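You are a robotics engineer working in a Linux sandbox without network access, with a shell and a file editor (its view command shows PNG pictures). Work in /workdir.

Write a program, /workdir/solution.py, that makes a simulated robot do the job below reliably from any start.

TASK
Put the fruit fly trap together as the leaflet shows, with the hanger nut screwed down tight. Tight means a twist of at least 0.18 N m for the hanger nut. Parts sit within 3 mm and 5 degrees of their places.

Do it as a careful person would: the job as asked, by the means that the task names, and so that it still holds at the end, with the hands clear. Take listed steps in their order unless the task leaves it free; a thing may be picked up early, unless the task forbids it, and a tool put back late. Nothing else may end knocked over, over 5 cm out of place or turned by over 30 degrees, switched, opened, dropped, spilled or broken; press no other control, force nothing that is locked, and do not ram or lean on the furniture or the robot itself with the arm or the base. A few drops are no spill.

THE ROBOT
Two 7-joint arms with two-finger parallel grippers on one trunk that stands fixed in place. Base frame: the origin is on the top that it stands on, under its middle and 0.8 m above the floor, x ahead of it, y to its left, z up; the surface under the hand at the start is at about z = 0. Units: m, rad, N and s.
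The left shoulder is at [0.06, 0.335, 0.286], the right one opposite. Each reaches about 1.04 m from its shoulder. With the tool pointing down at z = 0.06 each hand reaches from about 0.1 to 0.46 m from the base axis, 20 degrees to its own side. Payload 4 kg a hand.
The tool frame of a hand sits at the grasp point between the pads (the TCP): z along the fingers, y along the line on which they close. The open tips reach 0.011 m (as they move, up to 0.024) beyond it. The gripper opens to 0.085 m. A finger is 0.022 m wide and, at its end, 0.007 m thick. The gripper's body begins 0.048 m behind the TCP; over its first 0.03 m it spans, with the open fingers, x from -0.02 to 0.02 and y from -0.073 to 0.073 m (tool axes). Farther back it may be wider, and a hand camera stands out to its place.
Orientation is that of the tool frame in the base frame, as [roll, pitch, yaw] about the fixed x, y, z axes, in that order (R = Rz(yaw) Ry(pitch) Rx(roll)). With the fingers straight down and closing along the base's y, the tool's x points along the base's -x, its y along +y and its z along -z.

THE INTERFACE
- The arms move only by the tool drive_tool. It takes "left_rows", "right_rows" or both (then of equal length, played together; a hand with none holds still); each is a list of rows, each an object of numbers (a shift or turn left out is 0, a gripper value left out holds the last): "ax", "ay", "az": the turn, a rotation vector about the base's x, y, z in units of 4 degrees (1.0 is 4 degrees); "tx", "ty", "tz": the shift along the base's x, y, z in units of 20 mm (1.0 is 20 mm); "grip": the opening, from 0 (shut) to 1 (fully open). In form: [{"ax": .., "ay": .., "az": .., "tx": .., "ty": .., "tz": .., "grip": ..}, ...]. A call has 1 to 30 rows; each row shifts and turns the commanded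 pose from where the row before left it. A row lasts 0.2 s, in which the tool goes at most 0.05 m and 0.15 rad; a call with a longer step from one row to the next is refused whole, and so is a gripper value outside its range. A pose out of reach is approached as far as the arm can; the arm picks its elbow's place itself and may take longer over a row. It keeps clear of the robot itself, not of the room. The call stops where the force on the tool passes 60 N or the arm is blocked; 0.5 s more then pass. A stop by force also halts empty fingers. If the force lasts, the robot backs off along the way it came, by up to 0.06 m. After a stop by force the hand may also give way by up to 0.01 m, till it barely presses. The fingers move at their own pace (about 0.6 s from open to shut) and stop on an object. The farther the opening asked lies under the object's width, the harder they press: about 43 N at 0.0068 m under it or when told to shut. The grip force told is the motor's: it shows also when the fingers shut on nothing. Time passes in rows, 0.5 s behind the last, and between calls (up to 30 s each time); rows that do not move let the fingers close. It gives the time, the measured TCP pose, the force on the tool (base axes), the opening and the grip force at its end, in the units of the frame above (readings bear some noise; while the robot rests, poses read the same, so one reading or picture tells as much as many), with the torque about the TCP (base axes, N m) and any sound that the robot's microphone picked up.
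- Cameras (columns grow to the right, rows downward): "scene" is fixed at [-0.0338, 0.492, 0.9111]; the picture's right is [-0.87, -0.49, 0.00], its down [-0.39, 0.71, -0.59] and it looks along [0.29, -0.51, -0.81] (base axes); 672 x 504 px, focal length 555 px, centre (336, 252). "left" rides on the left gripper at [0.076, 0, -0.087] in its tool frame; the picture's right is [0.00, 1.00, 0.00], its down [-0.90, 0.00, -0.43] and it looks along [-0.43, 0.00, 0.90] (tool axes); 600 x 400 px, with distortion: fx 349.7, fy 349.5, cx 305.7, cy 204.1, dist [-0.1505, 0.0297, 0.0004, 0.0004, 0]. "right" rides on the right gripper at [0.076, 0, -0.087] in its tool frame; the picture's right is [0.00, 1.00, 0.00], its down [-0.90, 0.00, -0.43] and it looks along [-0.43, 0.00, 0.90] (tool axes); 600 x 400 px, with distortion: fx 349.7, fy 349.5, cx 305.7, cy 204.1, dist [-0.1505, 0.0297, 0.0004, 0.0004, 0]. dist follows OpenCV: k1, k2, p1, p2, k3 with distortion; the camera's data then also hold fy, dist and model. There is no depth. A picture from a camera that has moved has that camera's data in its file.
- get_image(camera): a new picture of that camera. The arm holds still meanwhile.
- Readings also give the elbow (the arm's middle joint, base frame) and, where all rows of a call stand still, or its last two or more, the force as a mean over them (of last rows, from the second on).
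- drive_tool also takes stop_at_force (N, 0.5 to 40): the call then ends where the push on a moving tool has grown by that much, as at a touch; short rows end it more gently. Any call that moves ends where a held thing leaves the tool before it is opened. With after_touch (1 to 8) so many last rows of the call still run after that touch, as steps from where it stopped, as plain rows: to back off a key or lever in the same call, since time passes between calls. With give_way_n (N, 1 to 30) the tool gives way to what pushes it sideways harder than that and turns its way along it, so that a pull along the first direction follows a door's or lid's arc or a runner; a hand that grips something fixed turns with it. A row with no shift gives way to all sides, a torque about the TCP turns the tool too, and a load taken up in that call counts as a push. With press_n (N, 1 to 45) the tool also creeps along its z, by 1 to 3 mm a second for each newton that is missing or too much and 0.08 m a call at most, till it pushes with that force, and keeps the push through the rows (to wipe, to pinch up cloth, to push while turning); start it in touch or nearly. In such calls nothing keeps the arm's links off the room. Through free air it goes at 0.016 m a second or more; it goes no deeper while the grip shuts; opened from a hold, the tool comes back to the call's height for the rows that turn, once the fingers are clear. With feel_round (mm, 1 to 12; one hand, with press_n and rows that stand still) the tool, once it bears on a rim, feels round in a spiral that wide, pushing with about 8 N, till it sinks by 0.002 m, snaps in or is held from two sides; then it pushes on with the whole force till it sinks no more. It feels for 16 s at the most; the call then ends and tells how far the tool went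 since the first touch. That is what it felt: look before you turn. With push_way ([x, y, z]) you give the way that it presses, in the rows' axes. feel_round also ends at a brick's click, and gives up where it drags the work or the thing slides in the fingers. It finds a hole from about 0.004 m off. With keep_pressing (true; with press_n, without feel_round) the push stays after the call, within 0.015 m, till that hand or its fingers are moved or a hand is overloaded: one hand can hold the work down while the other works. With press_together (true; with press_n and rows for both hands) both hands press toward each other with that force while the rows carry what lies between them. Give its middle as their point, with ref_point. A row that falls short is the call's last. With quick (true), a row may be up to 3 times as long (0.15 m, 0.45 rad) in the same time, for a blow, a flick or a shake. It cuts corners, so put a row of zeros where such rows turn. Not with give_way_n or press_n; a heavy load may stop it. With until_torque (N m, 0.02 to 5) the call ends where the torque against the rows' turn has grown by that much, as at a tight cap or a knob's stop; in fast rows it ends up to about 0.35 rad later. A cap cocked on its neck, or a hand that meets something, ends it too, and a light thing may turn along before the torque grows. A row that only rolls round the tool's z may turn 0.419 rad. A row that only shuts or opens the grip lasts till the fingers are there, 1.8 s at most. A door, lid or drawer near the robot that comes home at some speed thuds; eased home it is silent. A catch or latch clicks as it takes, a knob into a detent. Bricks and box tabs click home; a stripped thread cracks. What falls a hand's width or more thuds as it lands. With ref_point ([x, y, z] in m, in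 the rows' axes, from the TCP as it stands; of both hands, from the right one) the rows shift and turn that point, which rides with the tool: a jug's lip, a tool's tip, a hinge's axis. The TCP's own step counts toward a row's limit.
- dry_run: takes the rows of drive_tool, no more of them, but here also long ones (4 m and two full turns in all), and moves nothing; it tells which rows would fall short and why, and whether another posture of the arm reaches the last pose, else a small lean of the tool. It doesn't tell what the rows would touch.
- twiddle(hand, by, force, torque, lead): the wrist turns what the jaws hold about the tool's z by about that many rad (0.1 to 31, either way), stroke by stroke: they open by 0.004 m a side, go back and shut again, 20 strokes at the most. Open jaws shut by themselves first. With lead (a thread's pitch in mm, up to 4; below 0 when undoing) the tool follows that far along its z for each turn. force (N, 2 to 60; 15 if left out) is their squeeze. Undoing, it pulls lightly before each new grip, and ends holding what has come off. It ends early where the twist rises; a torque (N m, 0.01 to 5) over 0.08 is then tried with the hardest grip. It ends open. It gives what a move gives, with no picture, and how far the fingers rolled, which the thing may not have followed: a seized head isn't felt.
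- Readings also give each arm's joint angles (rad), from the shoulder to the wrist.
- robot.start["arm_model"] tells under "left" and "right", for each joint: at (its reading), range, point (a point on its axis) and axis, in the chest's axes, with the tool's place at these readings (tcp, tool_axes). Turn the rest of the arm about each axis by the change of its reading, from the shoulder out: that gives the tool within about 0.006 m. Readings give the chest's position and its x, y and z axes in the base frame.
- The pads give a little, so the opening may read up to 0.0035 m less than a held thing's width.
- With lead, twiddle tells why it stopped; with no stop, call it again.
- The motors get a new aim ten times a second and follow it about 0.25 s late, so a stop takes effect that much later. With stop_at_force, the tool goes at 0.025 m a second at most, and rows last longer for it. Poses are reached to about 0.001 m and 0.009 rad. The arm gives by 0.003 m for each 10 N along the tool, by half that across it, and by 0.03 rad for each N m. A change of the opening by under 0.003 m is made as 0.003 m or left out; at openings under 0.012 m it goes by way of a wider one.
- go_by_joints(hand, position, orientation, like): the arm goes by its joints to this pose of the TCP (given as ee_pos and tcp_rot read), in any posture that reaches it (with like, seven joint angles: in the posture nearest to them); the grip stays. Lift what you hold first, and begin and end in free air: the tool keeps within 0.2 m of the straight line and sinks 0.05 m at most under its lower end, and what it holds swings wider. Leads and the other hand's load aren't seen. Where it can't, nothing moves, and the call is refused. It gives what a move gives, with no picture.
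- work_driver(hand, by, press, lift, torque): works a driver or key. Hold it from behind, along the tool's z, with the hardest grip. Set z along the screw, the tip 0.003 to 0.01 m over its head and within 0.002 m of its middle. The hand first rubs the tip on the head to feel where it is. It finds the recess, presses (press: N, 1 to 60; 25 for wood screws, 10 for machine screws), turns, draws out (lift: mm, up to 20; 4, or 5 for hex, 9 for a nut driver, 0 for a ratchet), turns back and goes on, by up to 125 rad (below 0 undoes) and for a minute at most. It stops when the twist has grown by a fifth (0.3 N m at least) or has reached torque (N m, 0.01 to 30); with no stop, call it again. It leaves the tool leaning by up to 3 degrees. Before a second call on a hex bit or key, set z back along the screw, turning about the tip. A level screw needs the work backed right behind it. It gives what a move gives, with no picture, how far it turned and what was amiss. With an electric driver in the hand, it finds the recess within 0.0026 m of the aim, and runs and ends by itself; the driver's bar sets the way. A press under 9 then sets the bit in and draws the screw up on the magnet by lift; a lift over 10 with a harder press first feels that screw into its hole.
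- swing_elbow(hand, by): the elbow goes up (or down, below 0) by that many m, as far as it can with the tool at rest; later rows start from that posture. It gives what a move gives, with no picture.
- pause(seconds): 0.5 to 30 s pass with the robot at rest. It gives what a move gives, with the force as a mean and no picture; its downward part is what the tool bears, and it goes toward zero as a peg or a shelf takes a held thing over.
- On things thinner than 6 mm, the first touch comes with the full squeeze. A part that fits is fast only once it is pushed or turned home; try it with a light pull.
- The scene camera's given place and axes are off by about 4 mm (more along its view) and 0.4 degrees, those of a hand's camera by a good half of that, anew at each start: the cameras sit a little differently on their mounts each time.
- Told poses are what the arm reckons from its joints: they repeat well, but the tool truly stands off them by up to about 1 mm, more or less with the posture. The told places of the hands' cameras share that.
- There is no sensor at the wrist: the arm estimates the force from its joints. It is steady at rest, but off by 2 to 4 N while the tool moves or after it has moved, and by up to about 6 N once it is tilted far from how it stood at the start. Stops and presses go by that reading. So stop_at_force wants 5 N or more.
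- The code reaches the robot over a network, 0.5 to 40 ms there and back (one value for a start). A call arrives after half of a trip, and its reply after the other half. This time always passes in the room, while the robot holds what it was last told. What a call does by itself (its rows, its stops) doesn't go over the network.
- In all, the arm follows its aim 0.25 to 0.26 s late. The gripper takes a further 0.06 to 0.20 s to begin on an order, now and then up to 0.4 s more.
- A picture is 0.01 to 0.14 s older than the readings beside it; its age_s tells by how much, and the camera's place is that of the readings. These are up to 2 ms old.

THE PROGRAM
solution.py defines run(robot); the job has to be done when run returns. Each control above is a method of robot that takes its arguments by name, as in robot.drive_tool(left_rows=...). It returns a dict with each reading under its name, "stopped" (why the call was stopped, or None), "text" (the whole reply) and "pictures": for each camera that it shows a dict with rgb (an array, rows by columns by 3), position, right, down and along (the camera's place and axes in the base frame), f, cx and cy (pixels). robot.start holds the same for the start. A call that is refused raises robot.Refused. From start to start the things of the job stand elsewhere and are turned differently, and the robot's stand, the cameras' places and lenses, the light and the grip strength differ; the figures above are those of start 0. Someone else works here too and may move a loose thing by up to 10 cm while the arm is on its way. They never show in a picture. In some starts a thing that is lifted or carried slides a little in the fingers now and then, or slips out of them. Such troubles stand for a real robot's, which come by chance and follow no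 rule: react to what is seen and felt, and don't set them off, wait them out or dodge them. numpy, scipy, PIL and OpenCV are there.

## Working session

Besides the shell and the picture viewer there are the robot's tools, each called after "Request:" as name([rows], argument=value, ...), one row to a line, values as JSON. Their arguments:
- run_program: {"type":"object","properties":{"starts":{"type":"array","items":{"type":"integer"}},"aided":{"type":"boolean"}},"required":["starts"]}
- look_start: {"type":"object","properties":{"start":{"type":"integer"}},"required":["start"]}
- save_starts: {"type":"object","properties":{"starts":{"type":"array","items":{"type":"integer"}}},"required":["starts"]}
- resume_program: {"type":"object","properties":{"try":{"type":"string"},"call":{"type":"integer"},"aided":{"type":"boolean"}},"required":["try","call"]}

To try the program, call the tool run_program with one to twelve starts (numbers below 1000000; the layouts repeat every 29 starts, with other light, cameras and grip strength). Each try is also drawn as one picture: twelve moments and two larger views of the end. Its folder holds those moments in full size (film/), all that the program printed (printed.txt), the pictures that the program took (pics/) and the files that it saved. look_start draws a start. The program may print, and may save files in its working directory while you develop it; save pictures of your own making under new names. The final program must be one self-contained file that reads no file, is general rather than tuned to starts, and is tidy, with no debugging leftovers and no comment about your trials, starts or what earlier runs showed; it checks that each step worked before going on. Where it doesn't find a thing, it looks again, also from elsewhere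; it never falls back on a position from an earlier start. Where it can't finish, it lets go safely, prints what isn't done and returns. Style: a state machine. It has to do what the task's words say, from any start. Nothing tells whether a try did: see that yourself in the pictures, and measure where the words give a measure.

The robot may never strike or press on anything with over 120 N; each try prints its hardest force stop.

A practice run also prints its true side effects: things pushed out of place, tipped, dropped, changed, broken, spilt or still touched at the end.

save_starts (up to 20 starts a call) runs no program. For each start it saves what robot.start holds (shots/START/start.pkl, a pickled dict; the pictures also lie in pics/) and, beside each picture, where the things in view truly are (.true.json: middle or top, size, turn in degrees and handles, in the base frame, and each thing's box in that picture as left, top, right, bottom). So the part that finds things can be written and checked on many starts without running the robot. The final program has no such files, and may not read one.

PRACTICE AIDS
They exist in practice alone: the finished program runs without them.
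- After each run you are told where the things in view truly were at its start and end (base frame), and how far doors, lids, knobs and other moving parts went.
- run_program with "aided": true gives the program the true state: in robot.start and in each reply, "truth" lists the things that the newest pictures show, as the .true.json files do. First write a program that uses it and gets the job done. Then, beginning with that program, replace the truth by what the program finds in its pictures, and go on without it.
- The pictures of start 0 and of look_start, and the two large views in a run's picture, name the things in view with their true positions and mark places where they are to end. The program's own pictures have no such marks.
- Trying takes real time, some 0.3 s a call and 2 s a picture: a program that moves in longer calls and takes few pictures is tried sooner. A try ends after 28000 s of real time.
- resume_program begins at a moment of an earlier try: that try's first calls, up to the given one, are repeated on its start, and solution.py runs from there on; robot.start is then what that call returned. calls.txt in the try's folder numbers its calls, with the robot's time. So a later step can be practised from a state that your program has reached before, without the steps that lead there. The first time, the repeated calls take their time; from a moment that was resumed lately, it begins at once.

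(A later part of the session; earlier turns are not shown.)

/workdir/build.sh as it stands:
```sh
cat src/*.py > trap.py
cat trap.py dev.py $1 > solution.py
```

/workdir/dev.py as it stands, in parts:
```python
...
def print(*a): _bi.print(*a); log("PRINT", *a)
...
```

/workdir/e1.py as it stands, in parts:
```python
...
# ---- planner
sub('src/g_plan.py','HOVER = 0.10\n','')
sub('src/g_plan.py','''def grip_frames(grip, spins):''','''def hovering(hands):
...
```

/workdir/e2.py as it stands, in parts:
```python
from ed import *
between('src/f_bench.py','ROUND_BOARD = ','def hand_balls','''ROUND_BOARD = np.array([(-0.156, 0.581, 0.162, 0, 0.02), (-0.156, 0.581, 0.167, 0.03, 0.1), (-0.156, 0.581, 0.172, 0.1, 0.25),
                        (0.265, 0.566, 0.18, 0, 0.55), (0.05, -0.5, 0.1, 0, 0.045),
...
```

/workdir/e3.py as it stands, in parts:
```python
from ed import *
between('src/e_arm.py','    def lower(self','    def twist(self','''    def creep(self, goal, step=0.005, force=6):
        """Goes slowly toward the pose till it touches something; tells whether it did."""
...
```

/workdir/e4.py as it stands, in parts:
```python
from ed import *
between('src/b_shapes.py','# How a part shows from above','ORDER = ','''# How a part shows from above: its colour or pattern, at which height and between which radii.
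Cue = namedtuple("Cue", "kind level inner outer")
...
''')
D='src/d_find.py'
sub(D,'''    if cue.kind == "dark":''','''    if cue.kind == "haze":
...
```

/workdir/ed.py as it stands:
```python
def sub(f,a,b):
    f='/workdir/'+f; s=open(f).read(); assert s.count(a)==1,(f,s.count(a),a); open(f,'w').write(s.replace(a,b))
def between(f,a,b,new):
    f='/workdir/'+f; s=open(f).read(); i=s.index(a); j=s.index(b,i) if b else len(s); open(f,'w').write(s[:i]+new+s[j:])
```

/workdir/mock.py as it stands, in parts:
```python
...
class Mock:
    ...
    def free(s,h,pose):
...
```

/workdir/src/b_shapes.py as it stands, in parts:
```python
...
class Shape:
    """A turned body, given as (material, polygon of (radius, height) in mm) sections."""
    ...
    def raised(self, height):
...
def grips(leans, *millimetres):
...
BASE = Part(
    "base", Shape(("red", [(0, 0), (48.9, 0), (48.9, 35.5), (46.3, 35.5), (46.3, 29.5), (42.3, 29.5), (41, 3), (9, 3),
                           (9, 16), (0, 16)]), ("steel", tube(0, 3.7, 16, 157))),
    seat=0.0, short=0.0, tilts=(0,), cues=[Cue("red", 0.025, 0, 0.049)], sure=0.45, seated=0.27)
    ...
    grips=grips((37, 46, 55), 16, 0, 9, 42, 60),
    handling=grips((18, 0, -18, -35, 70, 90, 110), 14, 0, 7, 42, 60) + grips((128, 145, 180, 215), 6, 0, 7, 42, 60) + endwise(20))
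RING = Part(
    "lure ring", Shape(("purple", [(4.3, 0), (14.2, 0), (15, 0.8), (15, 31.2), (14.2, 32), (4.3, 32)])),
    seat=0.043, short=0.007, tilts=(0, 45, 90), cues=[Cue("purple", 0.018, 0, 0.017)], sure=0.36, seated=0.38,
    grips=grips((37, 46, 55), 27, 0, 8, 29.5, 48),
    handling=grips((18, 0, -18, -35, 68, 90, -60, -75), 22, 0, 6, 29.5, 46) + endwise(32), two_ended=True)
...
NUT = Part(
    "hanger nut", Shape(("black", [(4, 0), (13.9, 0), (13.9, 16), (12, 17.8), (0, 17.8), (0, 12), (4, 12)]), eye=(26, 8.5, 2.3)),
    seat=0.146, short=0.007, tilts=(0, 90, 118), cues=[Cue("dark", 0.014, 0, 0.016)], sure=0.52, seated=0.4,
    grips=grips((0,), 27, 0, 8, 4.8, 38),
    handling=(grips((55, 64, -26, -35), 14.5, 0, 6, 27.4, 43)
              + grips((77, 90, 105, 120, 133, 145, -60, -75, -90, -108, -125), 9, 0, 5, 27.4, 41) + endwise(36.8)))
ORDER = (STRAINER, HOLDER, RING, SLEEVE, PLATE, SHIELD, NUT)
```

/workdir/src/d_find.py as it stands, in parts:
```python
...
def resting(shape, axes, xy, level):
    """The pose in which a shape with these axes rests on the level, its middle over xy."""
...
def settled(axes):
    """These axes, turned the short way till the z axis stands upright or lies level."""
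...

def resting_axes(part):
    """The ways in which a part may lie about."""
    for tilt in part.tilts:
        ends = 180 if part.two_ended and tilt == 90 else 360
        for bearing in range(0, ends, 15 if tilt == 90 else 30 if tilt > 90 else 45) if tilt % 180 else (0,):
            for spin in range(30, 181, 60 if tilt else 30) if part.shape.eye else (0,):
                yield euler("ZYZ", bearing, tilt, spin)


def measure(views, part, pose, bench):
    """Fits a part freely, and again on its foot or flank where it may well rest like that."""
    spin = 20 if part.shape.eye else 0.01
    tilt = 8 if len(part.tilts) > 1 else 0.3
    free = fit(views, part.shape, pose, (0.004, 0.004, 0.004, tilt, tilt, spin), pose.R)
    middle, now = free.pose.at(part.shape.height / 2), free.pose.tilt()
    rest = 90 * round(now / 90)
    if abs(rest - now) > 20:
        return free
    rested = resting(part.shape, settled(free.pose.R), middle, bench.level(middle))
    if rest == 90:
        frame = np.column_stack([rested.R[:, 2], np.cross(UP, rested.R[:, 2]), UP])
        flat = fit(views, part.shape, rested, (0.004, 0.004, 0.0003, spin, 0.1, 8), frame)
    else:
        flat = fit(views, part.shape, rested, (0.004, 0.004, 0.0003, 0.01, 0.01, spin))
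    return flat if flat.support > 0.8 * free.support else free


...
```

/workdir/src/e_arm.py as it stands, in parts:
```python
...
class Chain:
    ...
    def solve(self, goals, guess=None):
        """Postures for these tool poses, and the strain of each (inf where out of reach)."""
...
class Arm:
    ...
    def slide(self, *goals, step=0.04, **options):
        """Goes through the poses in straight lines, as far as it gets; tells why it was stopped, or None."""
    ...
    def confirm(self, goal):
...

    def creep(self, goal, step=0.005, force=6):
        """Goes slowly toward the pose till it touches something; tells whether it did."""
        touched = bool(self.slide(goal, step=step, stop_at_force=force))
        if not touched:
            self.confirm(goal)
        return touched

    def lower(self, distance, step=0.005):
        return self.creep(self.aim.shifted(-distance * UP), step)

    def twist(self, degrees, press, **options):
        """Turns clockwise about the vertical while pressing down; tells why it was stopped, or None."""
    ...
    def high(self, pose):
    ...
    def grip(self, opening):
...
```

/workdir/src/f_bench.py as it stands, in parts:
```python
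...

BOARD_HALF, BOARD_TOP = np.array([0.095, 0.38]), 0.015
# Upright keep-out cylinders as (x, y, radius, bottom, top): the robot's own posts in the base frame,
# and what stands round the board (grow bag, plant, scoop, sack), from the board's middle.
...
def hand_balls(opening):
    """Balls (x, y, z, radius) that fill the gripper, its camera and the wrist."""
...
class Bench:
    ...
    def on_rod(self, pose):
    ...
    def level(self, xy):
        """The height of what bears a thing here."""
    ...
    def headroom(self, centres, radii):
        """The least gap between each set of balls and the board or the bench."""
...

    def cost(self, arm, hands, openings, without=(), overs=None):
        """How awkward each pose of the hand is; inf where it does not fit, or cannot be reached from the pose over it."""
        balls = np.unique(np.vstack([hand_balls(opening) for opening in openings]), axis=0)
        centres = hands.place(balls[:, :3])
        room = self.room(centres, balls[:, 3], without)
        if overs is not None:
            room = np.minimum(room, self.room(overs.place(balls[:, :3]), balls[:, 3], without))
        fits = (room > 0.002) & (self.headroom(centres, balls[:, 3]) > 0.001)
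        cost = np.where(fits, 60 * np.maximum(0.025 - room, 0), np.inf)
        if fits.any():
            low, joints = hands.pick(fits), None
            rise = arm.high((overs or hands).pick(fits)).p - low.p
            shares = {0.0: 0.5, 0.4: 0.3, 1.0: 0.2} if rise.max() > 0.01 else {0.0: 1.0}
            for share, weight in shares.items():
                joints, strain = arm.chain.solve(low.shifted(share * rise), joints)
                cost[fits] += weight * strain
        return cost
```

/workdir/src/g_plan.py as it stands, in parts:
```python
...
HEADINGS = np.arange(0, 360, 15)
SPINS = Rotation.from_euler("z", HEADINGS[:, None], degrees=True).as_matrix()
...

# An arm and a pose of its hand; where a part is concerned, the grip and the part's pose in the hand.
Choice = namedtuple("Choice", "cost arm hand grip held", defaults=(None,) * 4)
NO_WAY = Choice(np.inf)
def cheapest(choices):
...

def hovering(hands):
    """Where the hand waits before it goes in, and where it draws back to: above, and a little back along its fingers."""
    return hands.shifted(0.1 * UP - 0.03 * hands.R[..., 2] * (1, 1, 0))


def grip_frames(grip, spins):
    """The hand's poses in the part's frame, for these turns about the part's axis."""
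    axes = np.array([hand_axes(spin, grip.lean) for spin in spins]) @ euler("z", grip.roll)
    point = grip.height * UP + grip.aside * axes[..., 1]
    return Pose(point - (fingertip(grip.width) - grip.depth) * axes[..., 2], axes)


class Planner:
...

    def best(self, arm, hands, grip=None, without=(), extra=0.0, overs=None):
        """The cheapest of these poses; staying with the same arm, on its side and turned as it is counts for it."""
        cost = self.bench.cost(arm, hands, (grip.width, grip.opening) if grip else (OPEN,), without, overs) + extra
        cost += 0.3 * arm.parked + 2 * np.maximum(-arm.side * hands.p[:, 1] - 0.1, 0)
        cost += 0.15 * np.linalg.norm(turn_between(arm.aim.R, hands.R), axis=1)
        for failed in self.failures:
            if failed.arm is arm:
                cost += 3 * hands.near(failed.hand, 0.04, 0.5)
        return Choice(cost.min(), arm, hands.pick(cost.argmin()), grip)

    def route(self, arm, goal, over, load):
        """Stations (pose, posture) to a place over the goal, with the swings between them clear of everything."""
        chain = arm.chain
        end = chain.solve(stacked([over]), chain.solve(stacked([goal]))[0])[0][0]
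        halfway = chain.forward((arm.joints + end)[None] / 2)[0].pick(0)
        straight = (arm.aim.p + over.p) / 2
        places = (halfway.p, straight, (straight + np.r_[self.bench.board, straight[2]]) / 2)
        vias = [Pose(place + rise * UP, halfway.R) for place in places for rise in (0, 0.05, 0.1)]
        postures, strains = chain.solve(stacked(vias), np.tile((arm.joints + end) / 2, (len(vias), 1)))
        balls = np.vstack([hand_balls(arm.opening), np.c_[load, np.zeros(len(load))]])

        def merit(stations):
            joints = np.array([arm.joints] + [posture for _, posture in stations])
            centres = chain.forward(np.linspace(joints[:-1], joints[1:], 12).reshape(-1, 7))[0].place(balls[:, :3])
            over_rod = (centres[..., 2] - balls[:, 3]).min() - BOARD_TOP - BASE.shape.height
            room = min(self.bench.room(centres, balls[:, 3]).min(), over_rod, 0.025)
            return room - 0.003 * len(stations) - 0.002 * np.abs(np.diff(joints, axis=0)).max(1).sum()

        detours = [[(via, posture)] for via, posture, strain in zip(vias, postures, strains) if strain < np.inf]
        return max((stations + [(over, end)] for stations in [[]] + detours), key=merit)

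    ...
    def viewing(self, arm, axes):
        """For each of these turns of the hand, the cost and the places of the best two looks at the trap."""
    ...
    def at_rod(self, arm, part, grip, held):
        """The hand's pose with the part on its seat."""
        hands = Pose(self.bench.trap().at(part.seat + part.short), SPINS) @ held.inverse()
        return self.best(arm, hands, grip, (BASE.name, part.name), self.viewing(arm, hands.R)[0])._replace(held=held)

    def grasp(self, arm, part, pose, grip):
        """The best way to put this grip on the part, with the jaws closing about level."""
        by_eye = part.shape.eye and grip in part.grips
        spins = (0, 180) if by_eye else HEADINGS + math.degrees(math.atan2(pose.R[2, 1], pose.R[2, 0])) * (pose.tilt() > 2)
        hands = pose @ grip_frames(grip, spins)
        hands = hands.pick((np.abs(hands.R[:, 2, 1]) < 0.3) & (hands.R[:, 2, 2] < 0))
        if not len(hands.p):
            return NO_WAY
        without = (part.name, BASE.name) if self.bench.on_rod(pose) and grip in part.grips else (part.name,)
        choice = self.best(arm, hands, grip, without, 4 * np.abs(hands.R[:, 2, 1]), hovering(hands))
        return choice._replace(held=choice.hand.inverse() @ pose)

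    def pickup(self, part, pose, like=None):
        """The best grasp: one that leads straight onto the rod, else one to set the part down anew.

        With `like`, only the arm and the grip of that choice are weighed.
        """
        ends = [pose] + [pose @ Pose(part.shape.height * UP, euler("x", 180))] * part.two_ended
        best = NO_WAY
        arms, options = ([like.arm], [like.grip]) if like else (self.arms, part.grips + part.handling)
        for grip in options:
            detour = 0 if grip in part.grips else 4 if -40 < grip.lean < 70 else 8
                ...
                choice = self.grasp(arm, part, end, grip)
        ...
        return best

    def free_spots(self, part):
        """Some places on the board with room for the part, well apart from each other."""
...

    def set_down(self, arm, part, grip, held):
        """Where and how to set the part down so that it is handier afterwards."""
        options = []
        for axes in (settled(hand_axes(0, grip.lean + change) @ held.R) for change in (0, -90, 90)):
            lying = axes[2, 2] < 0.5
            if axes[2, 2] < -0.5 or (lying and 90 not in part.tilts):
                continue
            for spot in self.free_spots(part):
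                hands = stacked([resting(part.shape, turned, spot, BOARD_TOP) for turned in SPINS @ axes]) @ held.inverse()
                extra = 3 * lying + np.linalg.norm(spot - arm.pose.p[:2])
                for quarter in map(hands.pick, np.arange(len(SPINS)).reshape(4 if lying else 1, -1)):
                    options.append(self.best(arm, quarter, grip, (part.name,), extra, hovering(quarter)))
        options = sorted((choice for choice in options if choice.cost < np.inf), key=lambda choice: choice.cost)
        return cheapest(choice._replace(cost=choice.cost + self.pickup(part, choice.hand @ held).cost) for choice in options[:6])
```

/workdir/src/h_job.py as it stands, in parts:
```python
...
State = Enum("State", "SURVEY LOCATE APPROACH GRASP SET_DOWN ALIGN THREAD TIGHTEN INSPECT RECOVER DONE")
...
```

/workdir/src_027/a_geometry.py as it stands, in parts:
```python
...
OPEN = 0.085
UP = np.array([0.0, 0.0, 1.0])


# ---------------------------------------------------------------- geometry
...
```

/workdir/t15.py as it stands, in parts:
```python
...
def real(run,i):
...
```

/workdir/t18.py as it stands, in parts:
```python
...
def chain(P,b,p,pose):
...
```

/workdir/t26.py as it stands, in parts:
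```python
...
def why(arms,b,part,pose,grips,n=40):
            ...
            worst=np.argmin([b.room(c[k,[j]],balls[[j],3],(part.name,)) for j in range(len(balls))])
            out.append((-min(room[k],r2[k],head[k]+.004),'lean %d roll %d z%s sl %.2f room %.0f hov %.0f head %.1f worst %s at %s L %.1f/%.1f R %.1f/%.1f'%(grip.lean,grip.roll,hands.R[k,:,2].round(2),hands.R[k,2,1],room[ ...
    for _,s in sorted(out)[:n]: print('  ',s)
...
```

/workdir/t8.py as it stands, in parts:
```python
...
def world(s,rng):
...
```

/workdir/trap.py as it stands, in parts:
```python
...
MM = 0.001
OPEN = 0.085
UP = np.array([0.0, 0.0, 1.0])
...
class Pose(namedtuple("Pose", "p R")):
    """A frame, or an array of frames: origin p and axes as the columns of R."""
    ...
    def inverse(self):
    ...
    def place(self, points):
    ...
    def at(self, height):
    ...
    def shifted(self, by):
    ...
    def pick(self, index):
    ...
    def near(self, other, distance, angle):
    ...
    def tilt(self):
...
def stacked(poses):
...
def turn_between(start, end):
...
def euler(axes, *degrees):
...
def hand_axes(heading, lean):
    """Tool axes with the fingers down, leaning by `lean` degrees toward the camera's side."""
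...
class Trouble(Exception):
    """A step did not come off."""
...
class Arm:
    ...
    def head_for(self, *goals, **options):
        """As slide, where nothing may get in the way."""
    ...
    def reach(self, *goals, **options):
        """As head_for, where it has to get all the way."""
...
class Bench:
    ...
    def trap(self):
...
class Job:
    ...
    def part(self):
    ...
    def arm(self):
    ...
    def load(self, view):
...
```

View /workdir/start0/pics/000_scene.png

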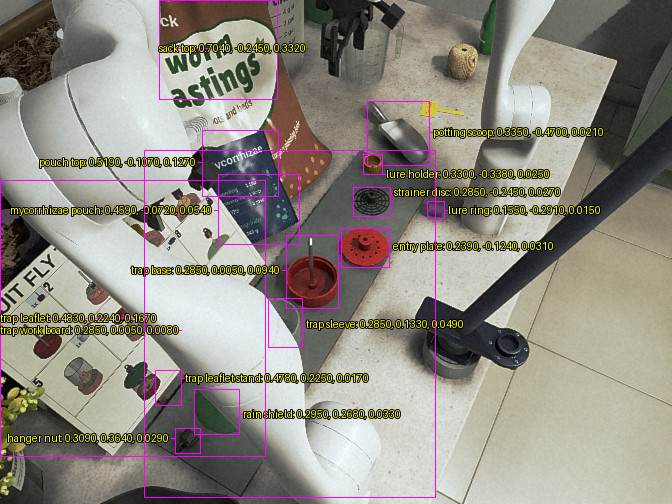

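```bash
cd /workdir && export OMP_NUM_THREADS=1 && sh build.sh && timeout 500 python t26.py; python t27.py '030_*' | cut -c1-220
```

```text
030_start13 hanger nut grasp carry 9 +2s from 239.2, -142.5, 58.4 at 239.2, -142.0, 154.4 -> ([0.215, -0.176, 0.026], 118, 'v080')
030_start17 sleeve align carry 4 +5s from 262.9, 141.1, 87.8 at 300.0, 67.7, 265.0 -> ([0.142, 0.146, 0.045], 90, 'v042')
030_start18 lure holder set_down carry 2 +31s from 133.8, -255.9, 34.3 at 198.7, -178.6, 201.0 -> ([0.197, -0.182, 0.025], 0, 'v027')
030_start18 rain shield align carry 7 +4s from 249.6, 311.1, 59.4 at 262.1, 298.3, 263.8 -> ([0.259, 0.301, 0.033], 0, 'v065')
030_start2 hanger nut set_down carry 7 +12s from 194.8, 452.3, 22.0 at 260.5, 201.3, 271.2 -> ([0.258, 0.195, 0.029], 90, 'v066')
030_start5 lure ring grasp carry 5 +1s from 223.8, -149.0, 53.6 at 210.4, -151.5, 129.1 -> ([0.226, -0.148, 0.031], 180, 'v047')Traceback (most recent call last):
  File "/workdir/t26.py", line 19, in <module>
    pose=examine([v,w],NUT,np.array(t['centre']),b).pose; pickle.dump(tuple(pose),open(f'pose_{run}.pkl','wb'))
         ~~~~~~~^^^^^^^^^^^^^^^^^^^^^^^^^^^^^^^^^^^
TypeError: examine() missing 1 required positional argument: 'bench'
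```

```bash
cd /workdir && export OMP_NUM_THREADS=1 && cat > t32.py <<'E'
from t26 import *
for run,i in (('030_start5',81),('030_start18',67)):
    arms,b,P,v=real(run,i); b.things={k:x for k,x in b.things.items() if k=='base'}
    pose=Pose(*pickle.load(open(f'pose_{run}.pkl','rb')))
    print(run,pose.at(.018).round(3),pose.R[:,2].round(2),b.board); why(arms,b,NUT,pose,NUT.handling,14)
print(arms[0].chain.limits.round(2).tolist())
E
timeout 500 python t32.py
```

```text
030_start5 [0.269 0.555 0.014] [-0.98  0.19 -0.  ] [0.28439806 0.10529628]
   lean -108 roll 0 z[-0.26  0.3  -0.92] sl -0.26 room 14 hov 19 head 1.8 worst [ -8 -24  19   4] at [0.27 0.58 0.02] L 0.8/0.0 R inf/inf
   lean -108 roll 0 z[-0.28  0.18 -0.94] sl -0.13 room 8 hov 5 head 4.3 worst [  55  -25 -155   25] at [0.38 0.54 0.16] L 0.4/0.0 R inf/inf
   lean 120 roll 0 z[-0.45  0.31 -0.84] sl 0.26 room 10 hov 17 head 0.4 worst [ 81   8 -97  24] at [0.26 0.53 0.15] L 0.4/0.6 R inf/inf
   lean -108 roll 0 z[-0.24  0.42 -0.88] sl -0.38 room 13 hov 21 head -1.1 worst [ 81   8 -97  24] at [0.38 0.49 0.09] L 1.2/0.0 R inf/inf
   lean 90 roll 90 z[ 0.17  0.91 -0.38] sl 0.00 room 1 hov 9 head 3.2 worst [  8 -29  17   4] at [0.24 0.56 0.02] L inf/inf R 1.0/1.2
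   lean 90 roll 90 z[ 0.16  0.85 -0.5 ] sl 0.00 room 1 hov 8 head 3.5 worst [  8 -29  17   4] at [0.24 0.56 0.02] L inf/inf R 1.5/1.5
   lean 90 roll 90 z[ 0.15  0.78 -0.61] sl 0.00 room 0 hov 5 head 4.0 worst [  8 -29  17   4] at [0.24 0.56 0.02] L inf/inf R 1.9/0.7
   lean 90 roll -90 z[ 0.13  0.69 -0.71] sl -0.00 room -2 hov 3 head -0.4 worst [  0  39 -21  15] at [0.22 0.53 0.04] L inf/inf R 1.5/0.8
   lean 90 roll 90 z[ 0.13  0.69 -0.71] sl 0.00 room -2 hov 3 head 4.6 worst [  0 -39 -21  15] at [0.22 0.53 0.04] L inf/inf R 1.5/0.1
   lean 105 roll 0 z[-0.18  0.41 -0.89] sl 0.38 room -5 hov 8 head -0.8 worst [ 81   8 -97  24] at [0.22 0.52 0.14] L 2.1/1.7 R inf/inf
   lean 90 roll -90 z[ 0.11  0.6  -0.79] sl -0.00 room -5 hov 1 head 5.3 worst [  0  39 -21  15] at [0.23 0.54 0.05] L inf/0.8 R 1.9/1.9
   lean 90 roll 90 z[ 0.11  0.6  -0.79] sl 0.00 room -7 hov 1 head 5.3 worst [ 81  -8 -97  24] at [0.26 0.55 0.16] L inf/0.8 R 1.0/0.2
   lean 133 roll 0 z[-0.63  0.31 -0.71] sl 0.26 room -15 hov -10 head -0.9 worst [   0    0 -310   56] at [0.49 0.45 0.25] L 0.4/0.5 R inf/inf
   lean -90 roll 0 z[ 0.02  0.13 -0.99] sl -0.13 room -15 hov -7 head 6.6 worst [   0    0 -160   56] at [0.27 0.53 0.19] L 2.3/0.0 R inf/inf
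030_start18 [0.147 0.415 0.029] [-0.88 -0.47 -0.  ] [0.23388127 0.0559368 ]
   lean -90 roll 0 z[-0.12  0.23 -0.97] sl -0.26 room 13 hov 14 head 4.2 worst [  0 -46 -50  20] at [0.14 0.44 0.11] L inf/0.4 R 0.1/inf
   lean -90 roll 0 z[-0.18  0.34 -0.92] sl -0.38 room 18 hov 22 head 1.2 worst [   0    0 -160   56] at [0.19 0.36 0.19] L inf/0.4 R 0.0/0.0
   lean 120 roll 0 z[-0.55 -0.04 -0.84] sl 0.26 room 7 hov 4 head 0.6 worst [  0  46 -50  20] at [0.17 0.46 0.1 ] L 0.7/1.2 R inf/inf
   lean -108 roll 0 z[-0.44  0.17 -0.88] sl -0.38 room 19 hov 30 head -0.9 worst [  0 -46 -50  20] at [0.17 0.44 0.11] L inf/0.1 R 2.3/inf
   lean -90 roll 0 z[-0.06  0.12 -0.99] sl -0.13 room 3 hov 7 head 6.7 worst [  0 -46 -50  20] at [0.14 0.45 0.1 ] L inf/0.3 R 0.8/inf
   lean 90 roll 90 z[-0.44  0.81 -0.38] sl 0.00 room -2 hov 13 head 3.3 worst [  0 -49 -50  20] at [0.13 0.34 0.06] L 1.0/0.7 R 3.4/0.6
   lean 90 roll 90 z[-0.46  0.85 -0.26] sl 0.00 room -2 hov 14 head 3.1 worst [   0    0 -310   56] at [0.3  0.13 0.11] L 1.3/0.7 R 4.4/1.3
   lean 105 roll 0 z[-0.4   0.2  -0.89] sl 0.38 room -3 hov 7 head -0.6 worst [ 81   8 -97  24] at [0.13 0.36 0.15] L inf/0.6 R 1.2/inf
   lean 90 roll 90 z[-0.41  0.76 -0.5 ] sl 0.00 room -4 hov 11 head 3.7 worst [  0 -49 -50  20] at [0.13 0.34 0.06] L 1.1/0.9 R 2.6/0.3
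   lean 90 roll 90 z[-0.37  0.7  -0.61] sl 0.00 room -6 hov 6 head 4.2 worst [  0 -49 -50  20] at [0.13 0.34 0.07] L inf/1.2 R 1.7/0.2
   lean 90 roll -90 z[-0.33  0.62 -0.71] sl -0.00 room -8 hov 1 head 4.8 worst [  0  49 -50  20] at [0.13 0.35 0.08] L inf/0.4 R 0.9/0.1
   lean 90 roll 90 z[-0.33  0.62 -0.71] sl 0.00 room -8 hov 1 head 4.8 worst [  0 -49 -50  20] at [0.13 0.35 0.08] L inf/1.3 R 0.9/0.1
   lean 90 roll -90 z[-0.06  0.12 -0.99] sl -0.00 room -7 hov -9 head 9.0 worst [  0  49 -50  20] at [0.11 0.38 0.1 ] L inf/0.4 R 0.8/inf
   lean 90 roll -90 z[-0.29  0.54 -0.79] sl -0.00 room -9 hov -4 head 5.5 worst [  0  49 -50  20] at [0.12 0.35 0.08] L inf/0.4 R 0.4/0.1
[[-3.05, 3.05], [-2.2, 2.2], [-3.05, 3.05], [0.03, 2.53], [-3.05, 3.05], [-2.04, 2.04], [-3.05, 3.05]]
```

```bash
cd /workdir && export OMP_NUM_THREADS=1 && rm -rf src_030b && cp -r src src_030b && cat > e5.py <<'E'
from ed import *
# ---- bench
between('src/f_bench.py','    def cost(self, arm, hands','        return cost\n','''    def cost(self, arm, hands, openings, without=(), ways=()):
        """How awkward each pose of the hand is; inf where it or the poses on its way up do not fit or cannot be reached."""
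        balls = np.unique(np.vstack([hand_balls(opening) for opening in openings]), axis=0)
        room = np.min([self.room(poses.place(balls[:, :3]), balls[:, 3], without) for poses in (hands, *ways)], 0)
        fits = (room > 0.002) & (self.headroom(hands.place(balls[:, :3]), balls[:, 3]) > 0.001)
        cost = np.where(fits, 60 * np.maximum(0.025 - room, 0), np.inf)
        if fits.any():
            low, joints = hands.pick(fits), None
            rise = arm.high((hands, *ways)[-1].pick(fits)).p - low.p
            shares = {0.0: 0.5, 0.4: 0.3, 1.0: 0.2} if rise.max() > 0.01 else {0.0: 1.0}
            for share, weight in shares.items():
                joints, strain = arm.chain.solve(low.shifted(share * rise), joints)
                cost[fits] += weight * strain
''')
# ---- planner
between('src/g_plan.py','def hovering(hands):','def grip_frames','''def poised(hands):
    """From where the hand goes in along its fingers, and to where it draws back."""
    return hands.shifted(-0.055 * hands.R[..., 2])


def hovering(hands):
    """Where it waits over that."""
    return hands.shifted(0.1 * UP - 0.055 * hands.R[..., 2] * (1, 1, 0))


''')
between('src/g_plan.py','    def best(self, arm, hands','    def route(','''    def weigh(self, arm, hands, grip=None, without=(), ways=()):
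        """The cost of each of these poses; staying with the same arm, on its side and turned as it is counts for it."""
        cost = self.bench.cost(arm, hands, (grip.width, grip.opening) if grip else (OPEN,), without, ways)
        cost += 0.3 * arm.parked + 2 * np.maximum(-arm.side * hands.p[:, 1] - 0.1, 0)
        cost += 0.15 * np.linalg.norm(turn_between(arm.aim.R, hands.R), axis=1)
        for failed in self.failures:
            if failed.arm is arm:
                cost += 3 * hands.near(failed.hand, 0.04, 0.5)
        return cost

    def best(self, arm, hands, grip=None, without=(), ways=(), extra=0.0):
        cost = self.weigh(arm, hands, grip, without, ways) + extra
        return Choice(cost.min(), arm, hands.pick(cost.argmin()), grip)

''')
sub('src/g_plan.py','(BASE.name, part.name), self.viewing(arm, hands.R)[0])','(BASE.name, part.name), extra=self.viewing(arm, hands.R)[0])')
between('src/g_plan.py','    def grasp(self, arm, part','    def pickup(','''    def grasp(self, arm, part, pose, grip):
        """The best way to put this grip on the part, with the jaws closing about level, and a little high if need be."""
        spins = np.arange(0, 360, 7.5) + math.degrees(math.atan2(pose.R[2, 1], pose.R[2, 0])) if pose.tilt() > 2 else HEADINGS
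        hands = pose @ grip_frames(grip, (0, 180) if part.shape.eye and grip in part.grips else spins)
        usable = np.flatnonzero((np.abs(hands.R[:, 2, 1]) < 0.4) & (hands.R[:, 2, 2] < 0))
        if not len(usable):
            return NO_WAY
        index, lift = (grid.ravel() for grid in np.meshgrid(usable, (0.0,) if grip in part.grips else (0.0, 0.002)))
        hands = hands.pick(index).shifted(lift[:, None] * UP)
        without = (part.name, BASE.name) if self.bench.on_rod(pose) and grip in part.grips else (part.name,)
        choice = self.best(arm, hands, grip, without, (poised(hands), hovering(hands)), 4 * np.abs(hands.R[:, 2, 1]) + lift / MM)
        return choice._replace(held=choice.hand.inverse() @ pose)

''')
between('src/g_plan.py','    def set_down(self, arm, part',None,'''    def set_down(self, arm, part, grip, held):
        """Where and how to set the part down so that it is handier afterwards: upright, tipped to fall upright, or lying."""
        options, spots = [], self.free_spots(part)
        for change, tip in ((0, 0), (0, 20), (0, -20), (0, 35), (0, -35), (90, 0), (-90, 0)):
            axes = settled(hand_axes(0, grip.lean + change) @ held.R)
            lying = axes[2, 2] < 0.5
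            if not spots or axes[2, 2] < -0.5 or (lying and (tip or 90 not in part.tilts)):
                continue
            turns = SPINS @ euler("y", tip) @ axes
            hands = stacked([resting(part.shape, turned, spot, BOARD_TOP) for spot in spots for turned in turns]) @ held.inverse()
            costs = self.weigh(arm, hands, grip, (part.name,), (poised(hands), hovering(hands)))
            costs += 3 * lying + abs(tip) / 8 + np.linalg.norm((hands.p - arm.pose.p)[:, :2], axis=1)
            for group in np.arange(len(costs)).reshape(len(spots) * (4 if lying else 1), -1):
                best = group[costs[group].argmin()]
                options += [Choice(costs[best], arm, hands.pick(best), grip)] * bool(costs[best] < np.inf)
        options.sort(key=lambda choice: choice.cost)
        return cheapest(choice._replace(cost=choice.cost + self.pickup(part, landed(part.shape, choice.hand @ held)).cost)
                        for choice in options[:6])


''')
sub('src/d_find.py','def resting_axes(part):','''def landed(shape, pose, level=BOARD_TOP):
    """The pose on its foot or flank that a shape takes from this one."""
    return resting(shape, settled(pose.R), pose.at(shape.height / 2), level)


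def resting_axes(part):''')
sub('src/d_find.py','''    middle, now = free.pose.at(part.shape.height / 2), free.pose.tilt()
    rest = 90 * round(now / 90)
    if abs(rest - now) > 20:
        return free
    rested = resting(part.shape, settled(free.pose.R), middle, bench.level(middle))
''','''    rest = 90 * round(free.pose.tilt() / 90)
    if abs(rest - free.pose.tilt()) > 20:
        return free
    rested = landed(part.shape, free.pose, bench.level(free.pose.at(part.shape.height / 2)))
''')
# ---- arm
between('src/e_arm.py','    def creep(self','    def lower(','''    def creep(self, goal, step=0.005, force=6):
        """Goes slowly toward the pose till it is stopped twice at the same place; tells whether it was."""
        stop = None
        while self.slide(goal, step=step, stop_at_force=force):
            if stop and self.pose.near(stop, 0.003, 0.1):
                return True
            stop = self.pose
        self.confirm(goal)
        return False

''')
E
grep -n "stop_at_force" runs/030_start5/log.txt | grep -i "stopp\|force" | grep "push\|touch" | head -30 | cut -c1-260
```

```text
(no output)
```

```bash
cd /workdir && grep -n -B2 -A1 "met something" runs/030_start5/log.txt runs/027_start8/log.txt | cut -c1-260 | head -30; grep "stop_at_force" runs/030_start4/log.txt | cut -c1-240 | head -24
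```

```text
runs/030_start5/log.txt-79-[ 96   223]    drive r  grip [359.0, -176.5, 162.7] h-75 F [-0.1, -0.7, -0.4] Tz -0.15 op 0.0605 
runs/030_start5/log.txt-80-[ 98   228]    drive r {'stop_at_force': 6}  [325.3, -221.8, 76.7] h-75 F [0.5, 0.6, -3.3] Tz -0.15 op 0.0605 stopped in row 16 (right hand): the force on the tool changed by as much as was asked; the commanded pose now 
runs/030_start5/log.txt:81:[ 98   228] PRINT lure holder, grasp: the fingers met something on the way down
runs/030_start5/log.txt-82-[ 98   228] STATE recover lure holder right 37 cost 1.4 cpu 26 real 298 board 
--
runs/030_start5/log.txt-130-[148   327]    drive r  grip [190.8, -138.8, 147.5] h7 F [-2.3, 0.7, -3.1] Tz 0.0 op 0.048 
runs/030_start5/log.txt-131-[150   331]    drive r {'stop_at_force': 6}  [181.4, -189.5, 72.1] h9 F [-1.1, 0.3, -1.3] Tz -0.19 op 0.048 stopped in row 13 (right hand): the force on the tool changed by as much as was asked; the commanded pose now 
runs/030_start5/log.txt:132:[150   331] PRINT lure ring, grasp: the fingers met something on the way down
runs/030_start5/log.txt-133-[150   331] STATE recover lure ring right 55 cost 2.2 cpu 33 real 434 board 
--
runs/027_start8/log.txt-322-[386   647]    drive l  grip [346.4, 317.0, 144.9] h-155 F [-0.3, -2.5, 1.3] Tz -0.32 op 0.0448 
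runs/027_start8/log.txt-323-[388   652]    drive l {'stop_at_force': 6}  [346.3, 316.9, 70.6] h-155 F [-0.1, -1.7, 0.7] Tz -0.32 op 0.0448 stopped in row 17 (left hand): the force on the tool changed by as much as was asked; the commanded pose now l
runs/027_start8/log.txt:324:[388   652] PRINT hanger nut, grasp: the fingers met something on the way down
runs/027_start8/log.txt-325-[388   652] STATE recover hanger nut left -60 cost 9.6 cpu 83 real 991 board 
[  8    26]    drive l {'stop_at_force': 12}  [290.1, 75.2, 159.9] h60 F [0.0, 0.4, 0.8] Tz 0.11 op 0.0851 
[ 13    38]    drive l {'stop_at_force': 12}  [292.0, 40.4, 160.0] h-60 F [0.4, -0.7, 0.9] Tz 0.01 op 0.0851 
[ 33    75]    drive r {'stop_at_force': 12}  [294.3, 73.3, 159.9] h60 F [0.9, 1.5, 1.7] Tz 0.42 op 0.0851 
[ 38    88]    drive r {'stop_at_force': 12}  [295.5, 38.1, 160.1] h-60 F [1.3, 0.9, 1.4] Tz 0.35 op 0.0851 
[ 57   149]    drive l {'stop_at_force': 12}  [190.0, -214.3, 147.1] h-179 F [0.1, 1.0, 0.8] Tz 0.03 op 0.0851 
[ 65   162]    drive l {'stop_at_force': 6}  [182.9, -214.2, 47.9] h-178 F [-0.2, -0.2, 0.4] Tz 0.05 op 0.0397 
[ 77   180]    drive l {'stop_at_force': 12}  [292.7, 57.7, 222.5] h-163 F [0.5, -0.7, 1.5] Tz 0.12 op 0.0189 
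[ 80   185]    drive l {'stop_at_force': 6}  [293.4, 57.5, 185.0] h-163 F [1.4, -0.1, 1.2] Tz 0.04 op 0.0189 
[ 82   192]    drive l {'stop_at_force': 6}  [293.6, 57.8, 76.3] h-163 F [1.4, -0.2, 0.4] Tz 0.11 op 0.0189 
[ 83   193]    drive l {'stop_at_force': 6}  [293.9, 57.5, 68.5] h-163 F [2.1, -0.4, 1.1] Tz 0.01 op 0.0189 
[ 93   220]    drive l {'stop_at_force': 12}  [304.6, -281.6, 142.1] h-15 F [-1.3, -1.3, 0.9] Tz 0.11 op 0.04 
[101   232]    drive l {'stop_at_force': 6}  [321.0, -284.2, 41.5] h-15 F [-0.1, 0.6, 0.6] Tz 0.16 op 0.0608 
[114   259]    drive l {'stop_at_force': 12}  [292.7, 59.8, 217.2] h-150 F [2.6, -0.9, -0.1] Tz -0.24 op 0.0403 
[117   265]    drive l {'stop_at_force': 6}  [293.0, 59.5, 178.9] h-150 F [0.7, -0.4, 0.1] Tz -0.02 op 0.0403 
[119   270]    drive l {'stop_at_force': 6}  [292.7, 59.3, 88.7] h-150 F [1.7, -0.5, 1.1] Tz -0.12 op 0.0403 
[120   272]    drive l {'stop_at_force': 6}  [292.4, 59.7, 81.9] h-150 F [2.4, -1.3, 1.2] Tz -0.2 op 0.0403 stopped in row 7 (left hand): the force on the tool changed by as much as was asked; the commanded pose now li
[129   290]    drive l {'stop_at_force': 12}  [290.7, -257.5, 154.5] h-135 F [2.0, -0.5, 1.4] Tz -0.07 op 0.0602 
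[137   302]    drive l {'stop_at_force': 6}  [276.6, -267.9, 53.7] h-120 F [1.9, 0.7, -0.3] Tz 0.05 op 0.048 
[149   318]    drive l {'stop_at_force': 12}  [293.0, 63.2, 230.8] h-135 F [2.8, -0.5, 1.2] Tz -0.12 op 0.0301 
[152   324]    drive l {'stop_at_force': 6}  [292.7, 62.9, 191.0] h-135 F [1.2, 0.0, -0.5] Tz 0.13 op 0.0301 
[154   329]    drive l {'stop_at_force': 6}  [292.3, 63.2, 112.3] h-135 F [0.9, -1.0, 1.5] Tz -0.02 op 0.0301 
[155   331]    drive l {'stop_at_force': 6}  [292.1, 63.5, 104.1] h-135 F [1.2, -1.9, 0.4] Tz -0.02 op 0.0301 
[164   347]    drive l {'stop_at_force': 12}  [285.1, 154.7, 188.3] h-135 F [1.2, 0.4, -0.2] Tz 0.08 op 0.048 
[172   360]    drive l {'stop_at_force': 6}  [276.9, 146.0, 87.5] h-135 F [2.2, 0.7, 1.5] Tz -0.02 op 0.0218 
```

```bash
cd /workdir && export OMP_NUM_THREADS=1 && python - <<'E'
s=open('e5.py').read()
a=s.index("        stop = None\n"); b=s.index("''')",a)
s=s[:a]+'''        stops = []
        while self.slide(goal, step=step, stop_at_force=force):
            if len(stops) == 2 or any(self.pose.near(stop, 0.003, 0.1) for stop in stops):
                return True
            stops.append(self.pose)
        self.confirm(goal)
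        return False

'''+s[b:]
s+='''
# ---- job
sub('src/h_job.py',"""        if arm.creep(hand):
            raise Trouble("the fingers met something on the way down")
""","""        if (arm.creep(poised(hand)) or arm.creep(hand)) and not arm.pose.near(hand, 0.002, 0.05):
            raise Trouble("the fingers met something on the way down")
""")
sub('src/h_job.py',"            arm.reach(hand.shifted(shift))\\n","            arm.reach(arm.aim.shifted(shift))\\n")
sub('src/h_job.py',"""        self.bench.things[part.name] = (part.shape, pose)
        arm.reach(hovering(arm.aim), step=0.02)
""","""        self.bench.things[part.name] = (part.shape, landed(part.shape, pose))
        arm.reach(poised(arm.aim), hovering(arm.aim), step=0.02)
""")
sub('src/h_job.py',"""        if self.failed_in is State.GRASP and arm.aim.p[2] < hovering(self.choice.hand).p[2]:
            arm.head_for(hovering(self.choice.hand), step=0.02)
""","""        if self.failed_in is State.GRASP and arm.aim.p[2] < poised(self.choice.hand).p[2]:
            arm.head_for(poised(self.choice.hand), step=0.02)
""")
'''
open('e5.py','w').write(s)
E
python e5.py && sh build.sh && cat > t33.py <<'E'
from t18 import *
for run,i,part in (('030_start5',81,NUT),('030_start18',67,NUT),('027_start18',87,NUT),('027_start2',89,NUT),('027_start14',37,RING)):
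    arms,b,P,v=real(run,i); pose=Pose(*pickle.load(open(f'pose_{run}.pkl','rb'))); t0=time.time()
    print(run,pose.at(.018).round(3),pose.R[:,2].round(2),*chain(P,b,part,pose),'%.0fs'%(time.time()-t0),flush=True)
E
python t33.py
```

```text
Traceback (most recent call last):
  File "/workdir/t33.py", line 1, in <module>
    from t18 import *
  File "/workdir/t18.py", line 1, in <module>
    from t15 import *
  File "/workdir/t15.py", line 2, in <module>
    from t8 import *
  File "/workdir/t8.py", line 1, in <module>
    from vt import *
  File "/workdir/vt.py", line 2, in <module>
    from trap import *
  File "/workdir/trap.py", line 508, in <module>
    def landed(shape, pose, level=BOARD_TOP):
                                  ^^^^^^^^^
NameError: name 'BOARD_TOP' is not defined
```

```bash
cd /workdir && export OMP_NUM_THREADS=1 && python - <<'E'
from ed import *
sub('src/f_bench.py',"BOARD_HALF, BOARD_TOP = np.array([0.095, 0.38]), 0.015\n","")
sub('src/a_geometry.py',"UP = np.array([0.0, 0.0, 1.0])\n","UP = np.array([0.0, 0.0, 1.0])\nBOARD_HALF, BOARD_TOP = np.array([0.095, 0.38]), 0.015\n")
E
sh build.sh; python t33.py
```

```text
030_start5 [0.269 0.555 0.014] [-0.98  0.19 -0.  ]  10.5 l g-108 h-11 >(0.22,-0.15,t90) 4.5 r g64 h15 >(0.28,-0.19,t0) 0.4 l g0 h-151 True 6s
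030_start18 [0.147 0.415 0.029] [-0.88 -0.47 -0.  ]  11.0 r g-90 h28 >(0.17,-0.09,t90) 4.5 l g64 h0 >(0.23,-0.14,t0) 0.4 l g0 h-126 True 4s
027_start18 [0.151 0.411 0.029] [-0.88 -0.47 -0.  ]  10.8 r g-90 h28 >(0.17,0.18,t90) 5.7 l g55 h0 >(0.23,-0.14,t0) 0.3 l g0 h-157 True 6s
027_start2 [0.193 0.471 0.014] [-0.99 -0.12  0.  ]  11.1 r g90 h97 roll z[-0.1   0.86 -0.5 ] >(0.23,-0.08,t90) 4.5 l g64 h-90 >(0.23,-0.10,t0) 0.3 l g0 h-143 True 5s
027_start14 [ 0.092 -0.279  0.018] [-0.  0.  1.]  NONE False 0s
```

```bash
cd /workdir && export OMP_NUM_THREADS=1 && cat > t34.py <<'E'
"""monte carlo coverage: part tilt n seed"""
from t18 import *
BY={p.name.split()[-1]:p for p in ORDER}
def mc(part,tilt,n,seed):
    rng=np.random.default_rng(seed); out=[]
    for k in range(n):
        s=int(rng.integers(29)); arms,b,P=world(s,rng)
        done=ORDER[:ORDER.index(part)]
        for p in done+(part,): b.things.pop(p.name,None)
        b.things['base']=(Shape(*BASE.shape.sections,*[x for p in done for x in p.shape.raised(p.seat)]),b.trap())
        while True:
            xy=np.r_[rng.uniform(.08,b.board[0]+.1),b.board[1]+rng.uniform(-.42,.46)]
            pose=resting(part.shape,euler('ZYZ',rng.uniform(0,360),tilt,rng.uniform(0,180)),xy,b.level(xy))
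            pts=pose.place(part.shape.ring_points)
            if b.room(pts,0.0)>0.002 and (pts[:,2]>b.level(pts)-1e-4).all(): break
        o,ok=chain(P,b,part,pose); out.append((xy-[0,0],b.board,pose.R[:,2],ok,o))
        if not ok: print('  ',s,xy.round(3),'rel',(xy-b.board).round(2),pose.R[:,2].round(2),'room %.0f'%(1e3*b.room(pts,0.0)),o,flush=True)
    print(part.name,tilt,'ok %d/%d'%(sum(o[3] for o in out),n),'steps',np.bincount([o[4].count('>') for o in out if o[3]]),flush=True)
for a in sys.argv[1:]:
    p,t,n=a.split(':'); mc(BY[p],int(t),int(n),1)
E
(python t34.py nut:90:40 nut:118:20 nut:0:30 > o1.txt 2>&1 &) ; python t34.py ring:90:25 ring:0:25 sleeve:90:20 plate:147:12 holder:180:12 > o2.txt 2>&1; sleep 20; cat o1.txt o2.txt | cut -c1-200
```

```text
   28 [ 0.353 -0.043] rel [ 0.07 -0.05] [-0.85 -0.53  0.  ] room 0  NONE
   5 [0.262 0.493] rel [-0.02  0.39] [-0.37 -0.93  0.  ] room 0  NONE
   17 [ 0.267 -0.335] rel [-0.02 -0.39] [0.39 0.92 0.  ] room 0  NONE
   21 [0.372 0.425] rel [0.09 0.42] [ 0.29 -0.96  0.  ] room 0  NONE
hanger nut 90 ok 36/40 steps [ 0 21 15]
   14 [0.138 0.341] rel [-0.15  0.29] [ 0.32  0.82 -0.47] room 0  NONE
   28 [ 0.353 -0.043] rel [ 0.07 -0.05] [-0.75 -0.47 -0.47] room 0  NONE
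lure ring 90 ok 25/25 steps [10 15]
lure ring 0 ok 25/25 steps [24  1]
sleeve 90 ok 20/20 steps [11  9]
   13 [0.205 0.069] rel [-0.08  0.06] [ 0.54  0.09 -0.84] room 0  NONE
   11 [ 0.245 -0.021] rel [-0.04 -0.18] [ 0.29  0.46 -0.84] room 0  NONE
   14 [ 0.325 -0.197] rel [ 0.04 -0.25] [ 0.47  0.27 -0.84] room 0  NONE
   19 [ 0.293 -0.117] rel [ 0.06 -0.17] [ 0.12  0.53 -0.84] room 0  NONE
   17 [ 0.082 -0.134] rel [-0.2  -0.19] [-0.48  0.26 -0.84] room 0  NONE
entry plate 147 ok 7/12 steps [0 7]
   13 [0.205 0.069] rel [-0.08  0.06] [ 0.  0. -1.] room 0  9.4 r g180 h77 NOSPOT
   14 [ 0.203 -0.186] rel [-0.08 -0.24] [-0.  0. -1.] room 0  8.2 l g180 h-176 NOSPOT
   8 [0.092 0.1  ] rel [-0.19  0.05] [-0.  0. -1.] room 0  8.3 r g215 h-172 NOSPOT
   13 [0.159 0.324] rel [-0.13  0.32] [-0. -0. -1.] room 0  9.1 r g215 h161 NOSPOT
   18 [0.289 0.236] rel [0.05 0.18] [ 0. -0. -1.] room 0  9.0 r g180 h148 NOSPOT
   23 [ 0.164 -0.359] rel [-0.12 -0.41] [-0. -0. -1.] room 0  8.9 r g215 h157 NOSPOT
   11 [0.227 0.522] rel [-0.06  0.37] [-0.  0. -1.] room 0  9.5 r g215 h85 NOSPOT
   24 [0.155 0.311] rel [-0.13  0.26] [ 0.  0. -1.] room 0  9.2 r g215 h159 NOSPOT
   9 [ 0.194 -0.086] rel [-0.09 -0.14] [-0. -0. -1.] room 0  8.1 l g180 h-179 NOSPOT
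   1 [ 0.201 -0.36 ] rel [-0.08 -0.41] [-0.  0. -1.] room 0  9.1 r g215 h147 NOSPOT
lure holder 180 ok 2/12 steps [0 2]
```

```bash
cd /workdir && export OMP_NUM_THREADS=1 && python - <<'E'
from ed import *
sub('src/b_shapes.py',"grips((128, 145, 180, 215), 6, 0, 7, 42, 60)","grips((128, 137, 146), 6, 0, 7, 42, 60)")
between('src/g_plan.py',"        index, lift = (grid","        without = (part.name, BASE","""        index, give = (grid.ravel() for grid in np.meshgrid(usable, range(1 if grip in part.grips else len(GIVES))))
        hands, (aside, up) = hands.pick(index), GIVES[give].T
        hands = hands.shifted(aside[:, None] * hands.R[:, :, 0] + up[:, None] * UP)
""")
sub('src/g_plan.py',"4 * np.abs(hands.R[:, 2, 1]) + lift / MM)","4 * np.abs(hands.R[:, 2, 1]) + 1.5 * (give > 0))")
sub('src/g_plan.py',"with the jaws closing about level, and a little high if need be.","with the jaws closing about level.")
sub('src/g_plan.py',"\n# An arm and a pose of its hand;","""# How far across the pads, and how far up, a grip may be off its place where room is short.
GIVES = np.array([(0, 0), (0, 2), (5, 0), (-5, 0)]) * MM

# An arm and a pose of its hand;""")
E
sh build.sh; sed -i "s/'room %.0f'%(1e3\*b.room(pts,0.0))/'room %.0f'%(1e3*b.room(pts,0.0,(part.name,)))/" t34.py
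python t34.py nut:90:40 nut:118:30 > o1.txt 2>&1 & python t34.py holder:180:12 holder:90:12 shield:144:10 strainer:144:10 nut:0:20 > o2.txt 2>&1; wait; cat o1.txt o2.txt | cut -c1-200
```

```text
   17 [ 0.267 -0.335] rel [-0.02 -0.39] [0.39 0.92 0.  ] room 8  NONE
   21 [0.372 0.425] rel [0.09 0.42] [ 0.29 -0.96  0.  ] room 3  NONE
hanger nut 90 ok 38/40 steps [ 0 22 16]
   14 [0.138 0.341] rel [-0.15  0.29] [ 0.32  0.82 -0.47] room 4  NONE
   28 [ 0.353 -0.043] rel [ 0.07 -0.05] [-0.75 -0.47 -0.47] room 10  12.1 l g145 h-155 NOSPOT
hanger nut 118 ok 28/30 steps [ 0  3 25]
   28 [ 
hanger nut 0 ok 29/30 steps [22  7]
   13 [0.205 0.069] rel [-0.08  0.06] [ 0.  0. -1.] room 4  NONE
lure holder 180 ok 11/12 steps [ 0 10  1]
lure holder 90 ok 12/12 steps [4 8]
   13 [0.205 0.069] rel [-0.08  0.06] [ 0.58  0.1  -0.81] room 9  NONE
   11 [ 0.245 -0.021] rel [-0.04 -0.18] [ 0.31  0.5  -0.81] room 90  NONE
   14 [0.33  0.236] rel [0.04 0.18] [ 0.14 -0.57 -0.81] room 11  NONE
   25 [0.161 0.193] rel [-0.07  0.19] [ 0.26  0.53 -0.81] room 68  NONE
   24 [ 0.208 -0.272] rel [-0.08 -0.33] [-0.39 -0.44 -0.81] room 60  NONE
rain shield 144 ok 5/10 steps [0 5]
Traceback (most recent call last):
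  File "/workdir/t34.py", line 20, in <module>
    p,t,n=a.split(':'); mc(BY[p],int(t),int(n),1)
                           ~~^^^
KeyError: 'strainer'
```

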